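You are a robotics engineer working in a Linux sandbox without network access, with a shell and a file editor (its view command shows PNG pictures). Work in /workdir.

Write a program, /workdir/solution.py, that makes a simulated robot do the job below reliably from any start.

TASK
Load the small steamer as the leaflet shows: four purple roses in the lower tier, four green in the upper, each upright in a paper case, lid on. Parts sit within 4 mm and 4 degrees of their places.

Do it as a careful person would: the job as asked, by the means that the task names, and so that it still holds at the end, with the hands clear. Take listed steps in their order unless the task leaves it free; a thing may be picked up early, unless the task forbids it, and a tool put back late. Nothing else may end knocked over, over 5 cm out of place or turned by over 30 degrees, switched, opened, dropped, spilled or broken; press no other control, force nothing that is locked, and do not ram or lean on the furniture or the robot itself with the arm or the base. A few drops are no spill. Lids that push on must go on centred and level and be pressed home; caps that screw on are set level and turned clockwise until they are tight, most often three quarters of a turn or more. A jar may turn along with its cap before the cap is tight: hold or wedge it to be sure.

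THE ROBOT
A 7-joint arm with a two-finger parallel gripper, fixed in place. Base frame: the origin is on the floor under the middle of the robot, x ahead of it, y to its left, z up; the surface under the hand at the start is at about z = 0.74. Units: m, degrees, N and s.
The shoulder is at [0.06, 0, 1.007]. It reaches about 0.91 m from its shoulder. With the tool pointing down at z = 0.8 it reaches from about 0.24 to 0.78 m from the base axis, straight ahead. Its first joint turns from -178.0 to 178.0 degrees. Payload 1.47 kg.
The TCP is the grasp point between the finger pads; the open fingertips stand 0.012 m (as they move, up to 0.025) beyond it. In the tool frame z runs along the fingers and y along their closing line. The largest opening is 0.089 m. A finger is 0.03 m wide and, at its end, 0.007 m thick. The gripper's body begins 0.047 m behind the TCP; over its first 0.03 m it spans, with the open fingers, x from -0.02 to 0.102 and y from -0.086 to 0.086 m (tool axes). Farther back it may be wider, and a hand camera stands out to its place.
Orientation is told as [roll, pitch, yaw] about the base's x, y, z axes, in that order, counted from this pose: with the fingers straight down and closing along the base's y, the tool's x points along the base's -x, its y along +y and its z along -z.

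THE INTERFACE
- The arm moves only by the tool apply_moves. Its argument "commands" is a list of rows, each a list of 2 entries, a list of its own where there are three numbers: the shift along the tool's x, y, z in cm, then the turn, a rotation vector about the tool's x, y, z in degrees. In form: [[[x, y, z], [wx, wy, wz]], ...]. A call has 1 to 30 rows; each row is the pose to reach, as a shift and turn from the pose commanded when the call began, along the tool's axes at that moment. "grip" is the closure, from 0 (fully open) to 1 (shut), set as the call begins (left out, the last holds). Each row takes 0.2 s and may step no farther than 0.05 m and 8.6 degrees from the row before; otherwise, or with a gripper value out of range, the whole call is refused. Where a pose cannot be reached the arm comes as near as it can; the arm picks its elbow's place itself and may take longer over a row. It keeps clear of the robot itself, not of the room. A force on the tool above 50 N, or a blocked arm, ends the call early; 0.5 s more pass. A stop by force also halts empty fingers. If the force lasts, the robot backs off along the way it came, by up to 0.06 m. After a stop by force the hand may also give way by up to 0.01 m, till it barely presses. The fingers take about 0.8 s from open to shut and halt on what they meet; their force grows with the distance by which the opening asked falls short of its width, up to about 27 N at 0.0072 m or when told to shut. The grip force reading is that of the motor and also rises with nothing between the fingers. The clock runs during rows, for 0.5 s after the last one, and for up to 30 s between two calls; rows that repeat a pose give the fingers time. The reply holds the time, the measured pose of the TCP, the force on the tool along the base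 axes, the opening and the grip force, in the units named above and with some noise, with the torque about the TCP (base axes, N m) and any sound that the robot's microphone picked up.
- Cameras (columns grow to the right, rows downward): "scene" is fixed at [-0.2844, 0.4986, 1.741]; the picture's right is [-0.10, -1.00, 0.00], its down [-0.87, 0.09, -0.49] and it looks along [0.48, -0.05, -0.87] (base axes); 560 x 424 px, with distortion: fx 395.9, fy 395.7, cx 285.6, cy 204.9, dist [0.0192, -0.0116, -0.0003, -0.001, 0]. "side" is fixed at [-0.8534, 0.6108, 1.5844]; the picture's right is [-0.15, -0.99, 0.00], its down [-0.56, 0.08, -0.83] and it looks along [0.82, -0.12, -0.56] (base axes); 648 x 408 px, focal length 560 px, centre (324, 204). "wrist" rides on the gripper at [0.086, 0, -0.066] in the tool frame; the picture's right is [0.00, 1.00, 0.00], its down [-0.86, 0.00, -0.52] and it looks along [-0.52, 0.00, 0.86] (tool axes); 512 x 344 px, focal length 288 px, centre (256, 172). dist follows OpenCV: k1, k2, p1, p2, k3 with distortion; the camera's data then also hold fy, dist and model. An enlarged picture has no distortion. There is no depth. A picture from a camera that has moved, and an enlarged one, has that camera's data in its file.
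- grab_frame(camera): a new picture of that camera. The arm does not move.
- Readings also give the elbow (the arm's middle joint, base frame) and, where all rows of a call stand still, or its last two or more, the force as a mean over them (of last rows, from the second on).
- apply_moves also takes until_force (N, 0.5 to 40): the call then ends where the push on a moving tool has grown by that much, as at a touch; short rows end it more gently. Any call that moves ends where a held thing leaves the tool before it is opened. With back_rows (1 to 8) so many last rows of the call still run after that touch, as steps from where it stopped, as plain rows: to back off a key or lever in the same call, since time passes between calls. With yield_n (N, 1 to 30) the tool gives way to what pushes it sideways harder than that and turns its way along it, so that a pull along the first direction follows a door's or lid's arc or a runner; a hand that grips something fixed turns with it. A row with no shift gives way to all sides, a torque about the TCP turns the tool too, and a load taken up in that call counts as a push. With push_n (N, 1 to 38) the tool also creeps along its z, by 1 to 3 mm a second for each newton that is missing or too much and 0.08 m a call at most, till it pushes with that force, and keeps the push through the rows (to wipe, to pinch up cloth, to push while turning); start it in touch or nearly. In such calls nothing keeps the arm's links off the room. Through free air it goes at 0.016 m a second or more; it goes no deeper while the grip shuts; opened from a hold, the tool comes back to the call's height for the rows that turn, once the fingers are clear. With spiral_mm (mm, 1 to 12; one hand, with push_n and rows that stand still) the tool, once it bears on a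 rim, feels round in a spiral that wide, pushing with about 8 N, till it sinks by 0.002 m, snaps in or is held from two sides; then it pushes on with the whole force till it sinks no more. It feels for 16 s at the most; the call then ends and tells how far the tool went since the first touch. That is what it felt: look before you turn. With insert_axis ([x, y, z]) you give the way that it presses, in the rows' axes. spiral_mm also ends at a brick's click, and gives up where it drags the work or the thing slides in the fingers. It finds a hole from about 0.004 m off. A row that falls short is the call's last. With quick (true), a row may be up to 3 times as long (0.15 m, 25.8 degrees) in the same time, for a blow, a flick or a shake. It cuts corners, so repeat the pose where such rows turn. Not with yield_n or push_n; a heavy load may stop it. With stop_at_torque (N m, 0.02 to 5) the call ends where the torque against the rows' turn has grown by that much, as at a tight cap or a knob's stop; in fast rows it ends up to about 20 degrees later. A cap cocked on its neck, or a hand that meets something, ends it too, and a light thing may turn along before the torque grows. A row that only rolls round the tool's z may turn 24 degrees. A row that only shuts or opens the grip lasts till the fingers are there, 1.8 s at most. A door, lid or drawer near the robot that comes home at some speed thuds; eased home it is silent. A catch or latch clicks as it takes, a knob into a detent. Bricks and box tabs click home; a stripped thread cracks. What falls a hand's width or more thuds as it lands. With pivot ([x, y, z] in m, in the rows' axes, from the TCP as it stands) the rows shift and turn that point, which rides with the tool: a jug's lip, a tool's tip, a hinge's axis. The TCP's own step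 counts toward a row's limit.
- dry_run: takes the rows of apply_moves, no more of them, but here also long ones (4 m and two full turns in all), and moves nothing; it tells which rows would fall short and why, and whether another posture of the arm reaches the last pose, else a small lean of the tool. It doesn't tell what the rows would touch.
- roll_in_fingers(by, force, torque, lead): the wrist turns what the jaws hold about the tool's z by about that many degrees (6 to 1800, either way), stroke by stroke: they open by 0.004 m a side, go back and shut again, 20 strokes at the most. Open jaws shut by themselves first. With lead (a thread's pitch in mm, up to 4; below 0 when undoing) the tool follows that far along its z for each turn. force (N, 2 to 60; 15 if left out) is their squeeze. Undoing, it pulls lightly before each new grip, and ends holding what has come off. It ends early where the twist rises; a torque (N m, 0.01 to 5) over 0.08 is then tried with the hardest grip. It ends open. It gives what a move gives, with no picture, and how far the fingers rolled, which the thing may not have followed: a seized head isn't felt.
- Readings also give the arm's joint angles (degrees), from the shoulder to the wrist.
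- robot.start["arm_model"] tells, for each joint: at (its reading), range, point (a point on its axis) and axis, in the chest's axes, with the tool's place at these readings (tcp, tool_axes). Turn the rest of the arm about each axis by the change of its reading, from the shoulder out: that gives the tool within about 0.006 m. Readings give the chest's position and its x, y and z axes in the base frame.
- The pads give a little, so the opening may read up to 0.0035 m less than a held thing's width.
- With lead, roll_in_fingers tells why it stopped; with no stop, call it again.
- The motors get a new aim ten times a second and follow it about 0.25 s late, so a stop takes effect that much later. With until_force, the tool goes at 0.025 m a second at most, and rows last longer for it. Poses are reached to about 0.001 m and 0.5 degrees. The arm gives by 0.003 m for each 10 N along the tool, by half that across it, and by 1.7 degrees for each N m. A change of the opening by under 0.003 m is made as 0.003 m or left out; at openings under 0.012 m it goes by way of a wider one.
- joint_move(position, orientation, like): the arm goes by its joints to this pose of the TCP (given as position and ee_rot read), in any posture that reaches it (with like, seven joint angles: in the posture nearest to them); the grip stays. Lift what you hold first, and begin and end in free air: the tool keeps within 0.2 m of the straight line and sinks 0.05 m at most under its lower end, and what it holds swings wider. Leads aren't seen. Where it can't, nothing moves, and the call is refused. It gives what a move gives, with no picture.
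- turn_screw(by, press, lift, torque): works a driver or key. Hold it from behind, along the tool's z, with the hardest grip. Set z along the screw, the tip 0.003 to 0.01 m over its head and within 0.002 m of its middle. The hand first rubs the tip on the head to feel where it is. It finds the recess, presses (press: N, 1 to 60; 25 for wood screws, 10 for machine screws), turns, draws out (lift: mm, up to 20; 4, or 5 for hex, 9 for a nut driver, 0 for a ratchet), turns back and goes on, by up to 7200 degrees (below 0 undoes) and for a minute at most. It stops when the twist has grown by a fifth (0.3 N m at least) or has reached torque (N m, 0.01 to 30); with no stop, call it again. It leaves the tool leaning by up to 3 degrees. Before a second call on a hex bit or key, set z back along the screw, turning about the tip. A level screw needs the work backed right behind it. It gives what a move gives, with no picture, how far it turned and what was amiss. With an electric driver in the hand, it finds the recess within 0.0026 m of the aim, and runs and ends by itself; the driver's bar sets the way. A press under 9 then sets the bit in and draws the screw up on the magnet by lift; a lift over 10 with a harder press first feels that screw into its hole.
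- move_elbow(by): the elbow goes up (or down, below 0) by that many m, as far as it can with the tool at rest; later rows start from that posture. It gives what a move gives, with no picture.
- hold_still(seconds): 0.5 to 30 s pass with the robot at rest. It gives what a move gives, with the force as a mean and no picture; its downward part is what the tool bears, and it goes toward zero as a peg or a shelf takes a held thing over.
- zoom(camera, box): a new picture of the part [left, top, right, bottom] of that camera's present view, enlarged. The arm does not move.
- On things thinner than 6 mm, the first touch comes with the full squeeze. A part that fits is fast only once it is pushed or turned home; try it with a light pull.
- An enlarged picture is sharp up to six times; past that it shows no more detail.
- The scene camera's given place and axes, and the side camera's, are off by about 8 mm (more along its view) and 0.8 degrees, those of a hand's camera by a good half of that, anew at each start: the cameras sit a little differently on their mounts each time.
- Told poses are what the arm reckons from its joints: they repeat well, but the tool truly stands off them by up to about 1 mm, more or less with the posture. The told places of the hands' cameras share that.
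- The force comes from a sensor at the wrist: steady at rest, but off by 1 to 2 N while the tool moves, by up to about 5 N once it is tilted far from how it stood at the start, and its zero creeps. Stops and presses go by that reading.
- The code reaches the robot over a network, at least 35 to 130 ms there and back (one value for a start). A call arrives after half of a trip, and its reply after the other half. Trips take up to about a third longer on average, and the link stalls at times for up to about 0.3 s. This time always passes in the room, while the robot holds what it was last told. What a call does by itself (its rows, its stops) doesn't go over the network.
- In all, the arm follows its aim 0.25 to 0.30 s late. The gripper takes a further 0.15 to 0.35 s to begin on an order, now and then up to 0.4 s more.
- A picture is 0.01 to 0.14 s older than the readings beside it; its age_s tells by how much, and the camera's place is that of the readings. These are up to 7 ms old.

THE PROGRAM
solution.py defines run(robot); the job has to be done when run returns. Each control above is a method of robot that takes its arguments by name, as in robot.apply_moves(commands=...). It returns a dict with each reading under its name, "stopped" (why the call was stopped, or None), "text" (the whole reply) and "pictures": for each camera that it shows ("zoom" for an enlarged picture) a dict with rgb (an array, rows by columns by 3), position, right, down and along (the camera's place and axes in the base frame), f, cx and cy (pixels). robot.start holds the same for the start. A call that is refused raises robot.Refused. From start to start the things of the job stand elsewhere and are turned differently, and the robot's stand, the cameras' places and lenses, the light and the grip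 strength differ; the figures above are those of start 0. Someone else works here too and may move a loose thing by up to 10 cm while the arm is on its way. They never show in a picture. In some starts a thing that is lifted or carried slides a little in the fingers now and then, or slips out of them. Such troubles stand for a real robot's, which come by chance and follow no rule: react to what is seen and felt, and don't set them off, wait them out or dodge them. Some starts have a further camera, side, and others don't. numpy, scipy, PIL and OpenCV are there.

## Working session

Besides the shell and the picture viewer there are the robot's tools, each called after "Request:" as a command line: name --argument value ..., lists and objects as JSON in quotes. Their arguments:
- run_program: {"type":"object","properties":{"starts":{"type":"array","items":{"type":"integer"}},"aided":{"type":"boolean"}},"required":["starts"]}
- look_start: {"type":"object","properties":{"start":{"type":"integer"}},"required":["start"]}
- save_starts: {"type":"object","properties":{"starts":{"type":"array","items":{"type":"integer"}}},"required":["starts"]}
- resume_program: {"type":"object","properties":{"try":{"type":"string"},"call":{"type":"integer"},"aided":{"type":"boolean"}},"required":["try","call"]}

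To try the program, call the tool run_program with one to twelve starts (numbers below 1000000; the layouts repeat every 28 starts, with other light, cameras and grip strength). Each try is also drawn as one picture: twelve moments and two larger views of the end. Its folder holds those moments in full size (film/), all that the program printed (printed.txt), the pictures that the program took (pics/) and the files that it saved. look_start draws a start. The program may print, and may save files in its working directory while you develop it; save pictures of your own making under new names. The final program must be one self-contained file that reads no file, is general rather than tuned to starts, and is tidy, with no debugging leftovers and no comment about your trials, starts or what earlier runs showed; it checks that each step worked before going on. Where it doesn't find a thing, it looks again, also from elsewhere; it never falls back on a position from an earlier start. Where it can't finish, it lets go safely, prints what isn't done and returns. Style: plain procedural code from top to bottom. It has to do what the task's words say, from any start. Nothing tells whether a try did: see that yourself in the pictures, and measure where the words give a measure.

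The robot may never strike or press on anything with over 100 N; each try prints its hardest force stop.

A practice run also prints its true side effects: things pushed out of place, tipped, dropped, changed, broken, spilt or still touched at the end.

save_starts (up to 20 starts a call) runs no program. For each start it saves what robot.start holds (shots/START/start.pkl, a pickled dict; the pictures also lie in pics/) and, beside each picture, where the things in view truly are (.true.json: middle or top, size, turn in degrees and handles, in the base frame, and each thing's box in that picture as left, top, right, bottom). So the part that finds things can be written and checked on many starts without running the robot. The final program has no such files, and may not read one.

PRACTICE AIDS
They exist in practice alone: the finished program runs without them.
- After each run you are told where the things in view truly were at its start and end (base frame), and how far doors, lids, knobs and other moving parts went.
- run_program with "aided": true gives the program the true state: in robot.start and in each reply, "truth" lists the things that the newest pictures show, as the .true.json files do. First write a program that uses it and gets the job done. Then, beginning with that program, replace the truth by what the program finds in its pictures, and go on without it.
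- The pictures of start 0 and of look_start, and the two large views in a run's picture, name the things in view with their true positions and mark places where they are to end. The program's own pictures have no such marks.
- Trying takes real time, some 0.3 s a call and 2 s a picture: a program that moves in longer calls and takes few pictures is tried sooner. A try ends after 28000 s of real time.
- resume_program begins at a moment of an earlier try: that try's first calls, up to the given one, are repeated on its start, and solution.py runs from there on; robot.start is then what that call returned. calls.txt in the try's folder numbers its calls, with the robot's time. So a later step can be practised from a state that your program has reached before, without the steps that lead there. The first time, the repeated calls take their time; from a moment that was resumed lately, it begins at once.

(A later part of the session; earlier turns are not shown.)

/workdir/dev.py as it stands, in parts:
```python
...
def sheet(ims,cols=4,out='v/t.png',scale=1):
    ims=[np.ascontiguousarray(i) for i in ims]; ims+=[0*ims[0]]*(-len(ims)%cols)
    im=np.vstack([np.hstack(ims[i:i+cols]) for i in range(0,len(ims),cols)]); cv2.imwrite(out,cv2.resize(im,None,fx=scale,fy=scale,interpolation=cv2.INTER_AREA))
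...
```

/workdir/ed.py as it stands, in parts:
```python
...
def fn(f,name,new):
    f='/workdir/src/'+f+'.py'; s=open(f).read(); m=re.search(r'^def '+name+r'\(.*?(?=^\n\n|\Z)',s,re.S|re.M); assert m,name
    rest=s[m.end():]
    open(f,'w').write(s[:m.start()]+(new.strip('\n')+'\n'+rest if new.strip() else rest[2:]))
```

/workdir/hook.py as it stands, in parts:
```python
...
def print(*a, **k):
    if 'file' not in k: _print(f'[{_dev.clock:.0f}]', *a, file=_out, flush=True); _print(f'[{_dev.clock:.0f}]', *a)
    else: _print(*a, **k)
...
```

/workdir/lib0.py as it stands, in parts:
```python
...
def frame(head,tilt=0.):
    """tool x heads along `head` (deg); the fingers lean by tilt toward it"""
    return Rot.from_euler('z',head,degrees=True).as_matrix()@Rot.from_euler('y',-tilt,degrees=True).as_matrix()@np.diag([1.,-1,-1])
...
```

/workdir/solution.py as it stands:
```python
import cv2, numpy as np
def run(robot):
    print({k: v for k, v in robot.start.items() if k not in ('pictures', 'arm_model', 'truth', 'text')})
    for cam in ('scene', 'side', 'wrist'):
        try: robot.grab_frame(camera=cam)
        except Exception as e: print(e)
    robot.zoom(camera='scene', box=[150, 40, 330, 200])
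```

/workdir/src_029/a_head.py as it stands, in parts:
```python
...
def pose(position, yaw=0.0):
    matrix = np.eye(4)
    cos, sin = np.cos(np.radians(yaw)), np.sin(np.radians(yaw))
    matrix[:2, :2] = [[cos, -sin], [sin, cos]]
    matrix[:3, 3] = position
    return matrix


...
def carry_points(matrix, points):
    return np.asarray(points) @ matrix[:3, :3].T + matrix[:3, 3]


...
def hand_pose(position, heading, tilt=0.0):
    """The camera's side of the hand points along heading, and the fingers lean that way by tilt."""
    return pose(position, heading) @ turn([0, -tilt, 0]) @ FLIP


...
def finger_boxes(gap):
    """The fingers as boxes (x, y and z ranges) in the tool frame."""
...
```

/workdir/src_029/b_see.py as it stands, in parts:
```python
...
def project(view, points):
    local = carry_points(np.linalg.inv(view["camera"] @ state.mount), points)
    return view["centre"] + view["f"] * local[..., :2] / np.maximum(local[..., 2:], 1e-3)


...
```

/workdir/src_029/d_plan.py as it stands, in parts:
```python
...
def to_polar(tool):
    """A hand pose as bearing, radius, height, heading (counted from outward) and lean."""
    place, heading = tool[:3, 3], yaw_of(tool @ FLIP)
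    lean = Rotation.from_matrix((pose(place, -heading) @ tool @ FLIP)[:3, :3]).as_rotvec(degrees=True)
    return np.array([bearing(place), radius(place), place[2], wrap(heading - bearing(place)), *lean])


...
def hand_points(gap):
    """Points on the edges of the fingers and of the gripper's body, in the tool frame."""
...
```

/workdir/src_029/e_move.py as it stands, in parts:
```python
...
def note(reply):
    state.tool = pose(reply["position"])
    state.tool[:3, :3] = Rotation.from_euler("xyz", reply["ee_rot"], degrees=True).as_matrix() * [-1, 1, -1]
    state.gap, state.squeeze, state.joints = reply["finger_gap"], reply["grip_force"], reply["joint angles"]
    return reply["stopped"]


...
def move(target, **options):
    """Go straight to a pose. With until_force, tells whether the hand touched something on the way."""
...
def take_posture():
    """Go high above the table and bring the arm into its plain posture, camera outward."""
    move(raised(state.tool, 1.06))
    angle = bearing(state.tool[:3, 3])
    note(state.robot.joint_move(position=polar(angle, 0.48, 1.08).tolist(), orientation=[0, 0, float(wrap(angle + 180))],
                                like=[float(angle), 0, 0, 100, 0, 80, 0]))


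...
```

Request:
resume_program --try "030_start70" --call 440

```text
start 70: the program ran to its end; ended at 848 s after 4 calls; force stops 0; side effects: mini tier is still touched; picture: runs/031_start70/film.png
truly, at the start (base frame, m): small steamer pan middle [0.48, 0.445, 0.77], turned -40.0 degrees; small steamer tier middle [0.279, 0.62, 0.776], turned 43.0 degrees; paper case middle [0.24, 0.424, 0.748], turned 140.0 degrees; purple dough rose middle [0.544, 0.249, 0.758], turned 87.0 degrees; paper case middle [0.18, 0.477, 0.748], turned -25.0 degrees; purple dough rose middle [0.552, -0.055, 0.758], turned -108.0 degrees; paper case middle [0.087, 0.572, 0.748], turned -114.0 degrees; purple dough rose middle [0.656, -0.168, 0.758], turned 44.0 degrees; paper case middle [0.121, 0.753, 0.748], turned 161.0 degrees; purple dough rose middle [0.661, 0.336, 0.758], turned 130.0 degrees; small steamer tier middle [0.766, 0.169, 0.776], turned 100.0 degrees; paper case middle [0.183, 0.363, 0.748], turned -34.0 degrees; green dough rose middle [0.44, 0.103, 0.758], turned 136.0 degrees; paper case middle [0.114, 0.405, 0.748], turned -141.0 degrees; green dough rose middle [0.588, 0.312, 0.758], turned 26.0 degrees; paper case middle [0.02, 0.504, 0.748], turned 18.0 degrees
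truly, at the end (base frame, m): small steamer pan middle [0.48, 0.445, 0.77], turned -40.0 degrees; small steamer tier middle [0.48, 0.446, 0.825], turned -40.0 degrees; paper case middle [0.475, 0.501, 0.877], turned -135.0 degrees; paper case middle [0.536, 0.45, 0.875], turned -165.0 degrees; purple dough rose middle [0.475, 0.501, 0.825], turned 152.0 degrees; small steamer tier middle [0.482, 0.445, 0.889], turned 140.0 degrees; paper case middle [0.486, 0.389, 0.875], turned 88.0 degrees; green dough rose middle [0.44, 0.103, 0.758], turned 136.0 degrees; paper case middle [0.426, 0.44, 0.877], turned -119.0 degrees; green dough rose middle [0.588, 0.312, 0.758], turned 26.0 degrees; green dough rose middle [0.537, 0.45, 0.887], turned -56.0 degrees; green dough rose middle [0.477, 0.5, 0.89], turned -7.0 degrees; small steamer lid middle [0.322, 0.287, 0.775], turned -35.0 degrees; leaflet middle [0.645, 0.58, 0.873], turned -46.0 degrees; radio middle [1.034, 0.239, 0.836], turned -57.0 degrees
{'stopped': None, 'clock': 847.3, 'position': [0.5905, 0.3145, 0.8267], 'ee_rot': [-0.6, -1.1, 138.6], 'ft_force': [-0.2, -1.3, 11.4], 'moment': [0.54, 0.47, 0.05], 'finger_gap': 0.054, 'grip_force': 0.1, 'joint angles': [38.2, 37.1, -10.0, 89.1, 8.9, 54.3, 66.4], 'elbow': [0.2372, 0.128, 1.2099], "joints allow a turn about the tool's z of": [130.0, -270.0], 'chest position': [-0.0003, -0.0001, 1.0069], 'chest axes': [[1.0, 0.0, 0.0002], [0.0, 1.0, 0.0002], [-0.0002, -0.0002, 1.0]]}
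```

```bash
cd /workdir && ls runs/031_start70/pics; python - <<'E'
import cv2,glob,numpy as np
fs=sorted(glob.glob('runs/031_start70/pics/*.png'))[-4:]; print(fs)
ims=[cv2.imread(f) for f in fs]; ims=[cv2.resize(i,None,fx=520/i.shape[0],fy=520/i.shape[0]) for i in ims]
w=max(i.shape[1] for i in ims); ims=[cv2.copyMakeBorder(i,0,0,0,w-i.shape[1],0) for i in ims]
cv2.imwrite('v/t.png',np.vstack([np.hstack(ims[:2]),np.hstack(ims[2:])]))
E
```

```text
492_scene.json
492_scene.png
493_side.json
493_side.png
494_wrist.json
494_wrist.png
495_zoom.json
495_zoom.png
['runs/031_start70/pics/492_scene.png', 'runs/031_start70/pics/493_side.png', 'runs/031_start70/pics/494_wrist.png', 'runs/031_start70/pics/495_zoom.png']
```

View /workdir/v/t.png

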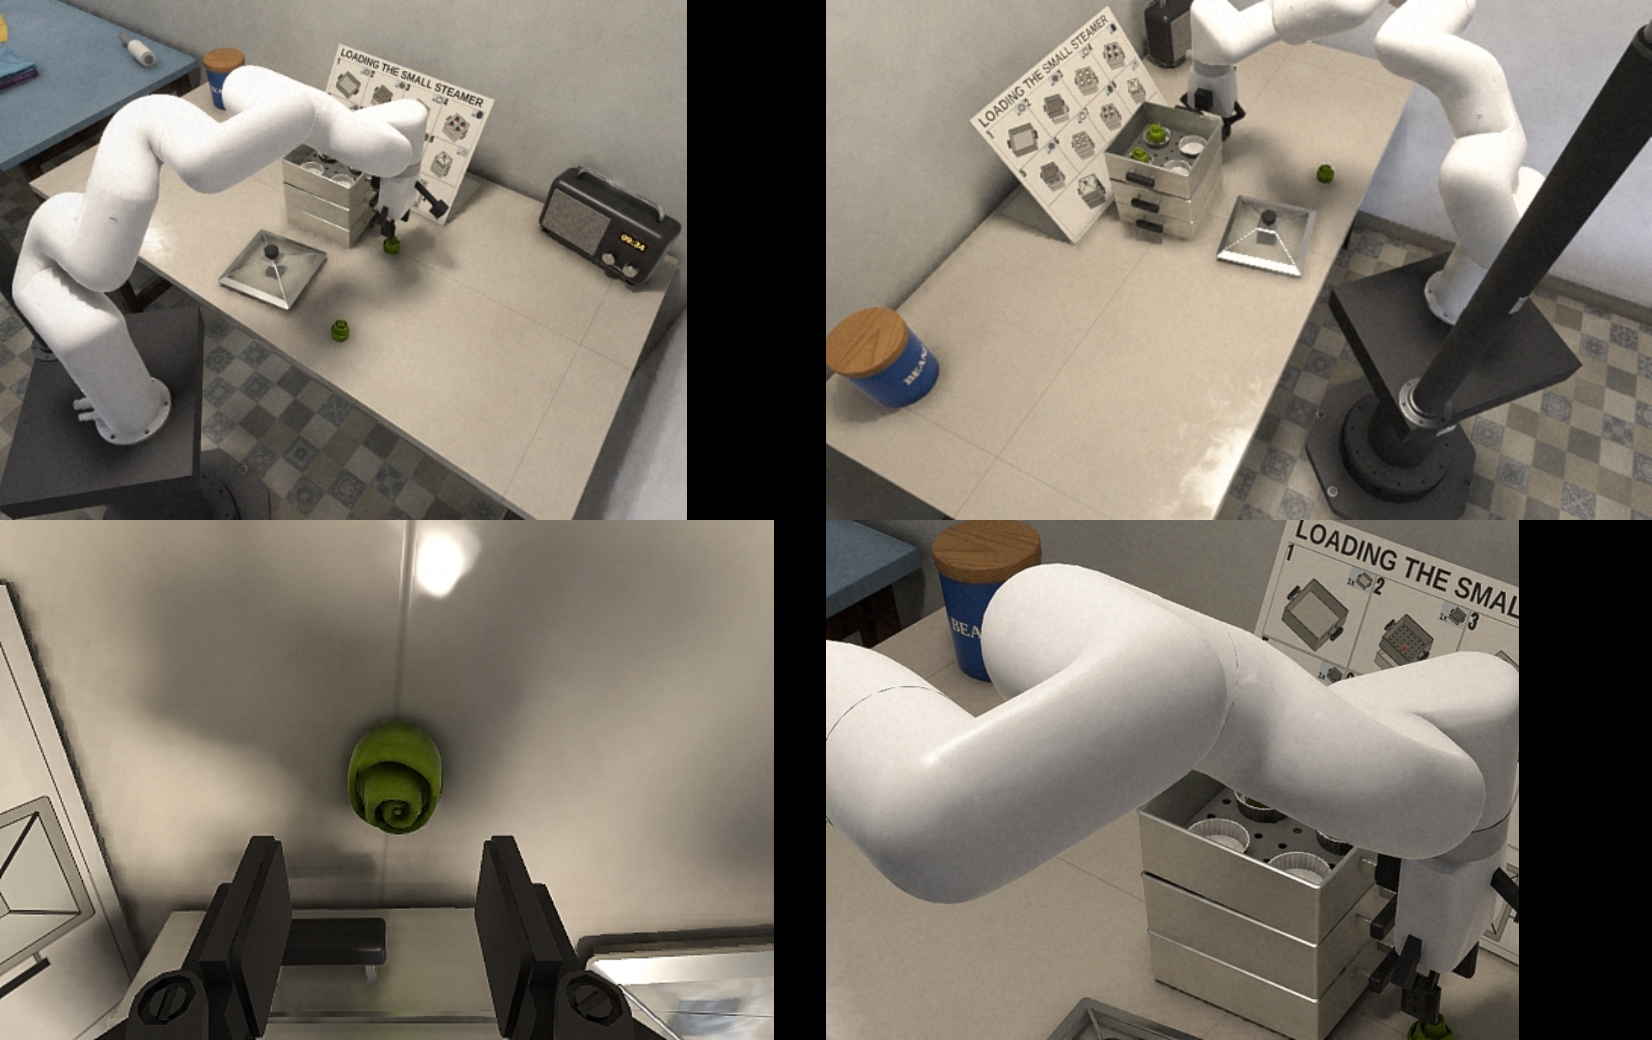

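```bash
cd /workdir && cat src/*.py > solution.py && cat >> solution.py <<'E'


import pickle
def run(robot):
    vars(state).update(robot=robot, mount=np.eye(4), held=None, things=[], stack=[], inside=[], seen=[], shades=[], doubts=[], tried=[])
    note(robot.start); take_posture(); out=[]
    cam=robot.start['pictures']['side']; C=np.array(cam['position'])
    P=np.array([0.05,0.55,1.12]); d=C-P; b=np.degrees(np.arctan2(d[1],d[0]))
    for h in (b-90,b,b-180,b-135):
        try: move(hand_pose(P,h,0),gap=0.054)
        except Trouble as e: print(e)
        v={'camera':pose(C),'f':cam['f'],'centre':np.array([cam['cx'],cam['cy']])}; v['camera'][:3,:3]=np.transpose([cam['right'],cam['down'],cam['along']])
        u=project(v,state.tool[:3,3]+UP*0.11); print(u,to_polar(state.tool))
        r=robot.zoom(camera='side',box=[int(u[0]-95),int(max(0,u[1]-95)),int(u[0]+95),int(max(0,u[1]-95)+190)])
        out.append(dict(r['pictures']['zoom'],tool=state.tool))
    pickle.dump(out,open('hand.pk','wb'))
E
```

```text
(no output)
```

Request:
run_program --starts '[70]' --aided true

```text
start 70: the program ran to its end; ended at 24 s after 11 calls; force stops 0; side effects: none; picture: runs/032_start70/film.png
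truly, at the start (base frame, m): small steamer pan middle [0.48, 0.445, 0.77], turned -40.0 degrees; small steamer tier middle [0.279, 0.62, 0.776], turned 43.0 degrees; paper case middle [0.24, 0.424, 0.748], turned 140.0 degrees; purple dough rose middle [0.544, 0.249, 0.758], turned 87.0 degrees; paper case middle [0.18, 0.477, 0.748], turned -25.0 degrees; purple dough rose middle [0.552, -0.055, 0.758], turned -108.0 degrees; paper case middle [0.087, 0.572, 0.748], turned -114.0 degrees; purple dough rose middle [0.656, -0.168, 0.758], turned 44.0 degrees; paper case middle [0.121, 0.753, 0.748], turned 161.0 degrees; purple dough rose middle [0.661, 0.336, 0.758], turned 130.0 degrees; small steamer tier middle [0.766, 0.169, 0.776], turned 100.0 degrees; paper case middle [0.183, 0.363, 0.748], turned -34.0 degrees; green dough rose middle [0.44, 0.103, 0.758], turned 136.0 degrees; paper case middle [0.114, 0.405, 0.748], turned -141.0 degrees; green dough rose middle [0.588, 0.312, 0.758], turned 26.0 degrees; paper case middle [0.02, 0.504, 0.748], turned 18.0 degrees
truly, at the end (base frame, m): small steamer pan middle [0.48, 0.445, 0.77], turned -40.0 degrees; small steamer tier middle [0.279, 0.62, 0.776], turned 43.0 degrees; paper case middle [0.24, 0.424, 0.748], turned 140.0 degrees; purple dough rose middle [0.544, 0.249, 0.758], turned 87.0 degrees; paper case middle [0.18, 0.477, 0.748], turned -25.0 degrees; purple dough rose middle [0.552, -0.055, 0.758], turned -108.0 degrees; paper case middle [0.087, 0.572, 0.748], turned -114.0 degrees; purple dough rose middle [0.656, -0.168, 0.758], turned 44.0 degrees; paper case middle [0.121, 0.753, 0.748], turned 161.0 degrees; purple dough rose middle [0.661, 0.336, 0.758], turned 130.0 degrees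; small steamer tier middle [0.766, 0.169, 0.776], turned 100.0 degrees; paper case middle [0.183, 0.363, 0.748], turned -34.0 degrees; green dough rose middle [0.44, 0.103, 0.758], turned 136.0 degrees; paper case middle [0.114, 0.405, 0.748], turned -141.0 degrees; green dough rose middle [0.588, 0.312, 0.758], turned 26.0 degrees; paper case middle [0.02, 0.504, 0.748], turned 18.0 degrees
[258.28201058 152.53318313] [ 9.11163490e+01  5.49204243e-01  1.12000000e+00 -7.81652358e+00
 -1.99999797e-01 -1.00000203e-01 -3.27692212e-15]
[257.67805458 151.8668091 ] [ 9.10215414e+01  5.49687366e-01  1.12050000e+00  8.18779350e+01
 -2.99998782e-01 -2.00000914e-01 -9.55978082e-16]
[257.21772941 152.09098761] [ 9.09996068e+01  5.50283745e-01  1.12010000e+00 -9.79996941e+01
 -9.99998985e-02 -1.00000051e-01  6.32316422e-16]
[257.2274838  152.50633009] [ 9.11033070e+01  5.50502062e-01  1.12040000e+00 -5.33033943e+01
 -9.99998985e-02 -1.00000051e-01 -5.81303789e-16]
```

```bash
cd /workdir && cat > hm.py <<'E'
from dev import *
state.mount=np.eye(4); ims=[]
for c in pickle.load(open('runs/032_start70/hand.pk','rb')):
    cam=pose(c['position']); cam[:3,:3]=np.transpose([c['right'],c['down'],c['along']])
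    v={'camera':cam,'f':c['f'],'centre':np.array([c['cx'],c['cy']])}
    im=np.ascontiguousarray(c['rgb'][:,:,::-1]); s=760/im.shape[0]; im=cv2.resize(im,None,fx=s,fy=s)
    off=np.array([float(a) for a in sys.argv[1:3]]) if len(sys.argv)>2 else 0
    for p in project(v,carry_points(c['tool'],hand_points(0.054)))*s+off: cv2.circle(im,tuple(np.int32(p).tolist()),1,(0,0,255),-1)
    ims.append(im); print(im.shape, v['f']*s/np.linalg.norm(cam[:3,3]-c['tool'][:3,3]))
sheet(ims,2)
E
python hm.py
```

```text
(760, 1207, 3) 2698.2289554660474
(760, 1207, 3) 2697.772536262776
(760, 1207, 3) 2696.144161701703
(760, 1207, 3) 2699.693830187675
```

View /workdir/v/t.png

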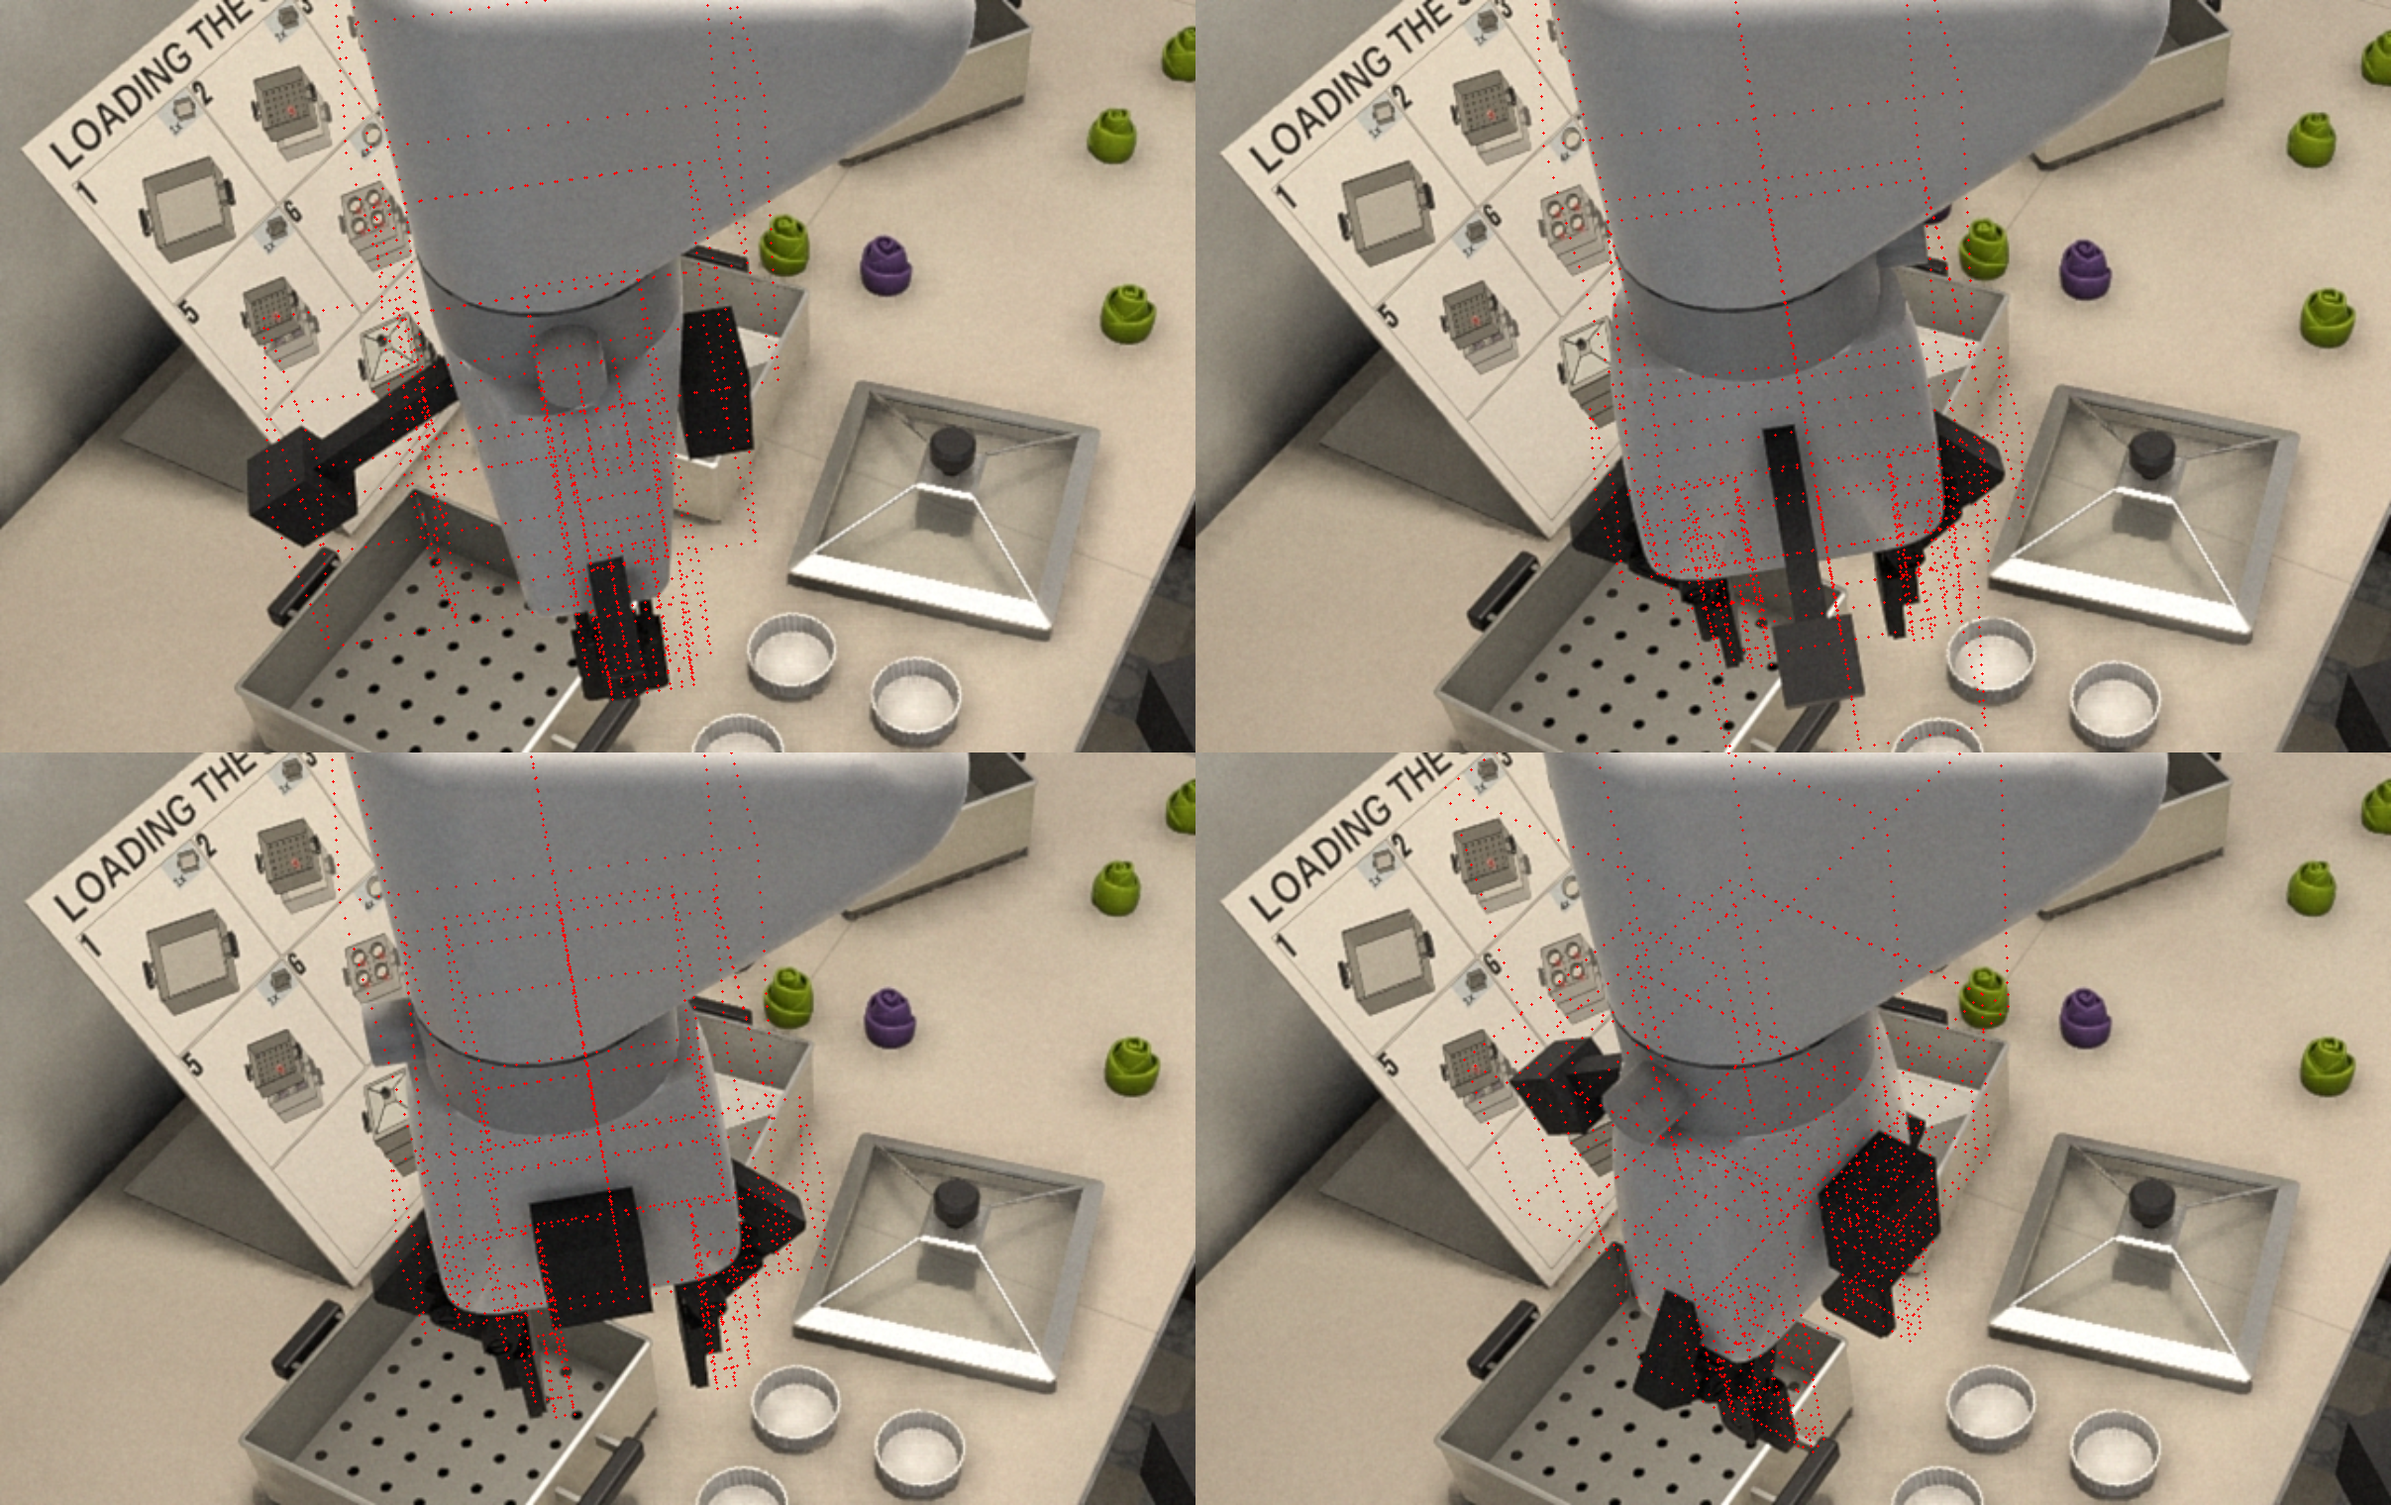

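```bash
cd /workdir && cat ed.py && python - <<'E'
from ed import *
fn('src/d_plan.py','hand_points','''@lru_cache(maxsize=64)
def hand_points(gap):
    """Points on the edges of the fingers, the gripper's body and its fittings, in the tool frame."""
    linkage = gap / 2 + 0.042
    boxes = finger_boxes(gap) + [((-0.02, 0.02), (-linkage, linkage), (-0.047, -0.09))]
    halves = [((0.02, 0.106), 0.02, (-0.047, -0.11)), ((-0.057, -0.02), 0.022, (-0.078, -0.14)),
              ((-0.04, 0.04), 0.055, (-0.077, -0.15)), ((-0.05, 0.05), 0.065, (-0.14, -0.25))]
    boxes += [(x, (0, side * y), z) for x, y, z in halves for side in (1, -1)]
    points = []
    for box in boxes:
        grid = np.array(list(product(*(np.linspace(*ends, int(abs(ends[1] - ends[0]) / 0.005) + 2) for ends in box))))
        points.append(grid[sum(np.isin(grid[:, k], box[k]) for k in range(3)) >= 2])
    return np.concatenate(points)
''')
E
grep -n -B3 "def hand_points" src/d_plan.py; sed -i 's/^sheet(ims,2)/sheet([i[150:,150:950] for i in ims],2)/' hm.py; python hm.py -22 2
```

```text
import re
def sub(f,a,b):
    f='/workdir/src/'+f+'.py'; s=open(f).read(); assert s.count(a)==1,(f,a,s.count(a)); open(f,'w').write(s.replace(a,b))
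def fn(f,name,new):
    f='/workdir/src/'+f+'.py'; s=open(f).read(); m=re.search(r'^def '+name+r'\(.*?(?=^\n\n|\Z)',s,re.S|re.M); assert m,name
    rest=s[m.end():]
    open(f,'w').write(s[:m.start()]+(new.strip('\n')+'\n'+rest if new.strip() else rest[2:]))
39-
40-
41-@lru_cache(maxsize=64)
42:def hand_points(gap):
(760, 1207, 3) 2698.2289554660474
(760, 1207, 3) 2697.772536262776
(760, 1207, 3) 2696.144161701703
(760, 1207, 3) 2699.693830187675Traceback (most recent call last):
  File "<stdin>", line 2, in <module>
  File "/workdir/ed.py", line 5, in fn
    f='/workdir/src/'+f+'.py'; s=open(f).read(); m=re.search(r'^def '+name+r'\(.*?(?=^\n\n|\Z)',s,re.S|re.M); assert m,name
                                 ~~~~^^^
FileNotFoundError: [Errno 2] No such file or directory: '/workdir/src/src/d_plan.py.py'
```

```bash
cd /workdir && python - <<'E'
from ed import *
fn('d_plan','hand_points','''def hand_points(gap):
    """Points on the edges of the fingers, the gripper's body and its fittings, in the tool frame."""
    linkage = gap / 2 + 0.042
    boxes = finger_boxes(gap) + [((-0.02, 0.02), (-linkage, linkage), (-0.047, -0.09))]
    halves = [((0.02, 0.106), 0.02, (-0.047, -0.11)), ((-0.057, -0.02), 0.022, (-0.078, -0.14)),
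              ((-0.04, 0.04), 0.055, (-0.077, -0.15)), ((-0.05, 0.05), 0.065, (-0.14, -0.25))]
    boxes += [(x, (0, side * y), z) for x, y, z in halves for side in (1, -1)]
    points = []
    for box in boxes:
        grid = np.array(list(product(*(np.linspace(*ends, int(abs(ends[1] - ends[0]) / 0.005) + 2) for ends in box))))
        points.append(grid[sum(np.isin(grid[:, k], box[k]) for k in range(3)) >= 2])
    return np.concatenate(points)
''')
E
python hm.py -22 2
```

```text
(760, 1207, 3) 2698.2289554660474
(760, 1207, 3) 2697.772536262776
(760, 1207, 3) 2696.144161701703
(760, 1207, 3) 2699.693830187675
```

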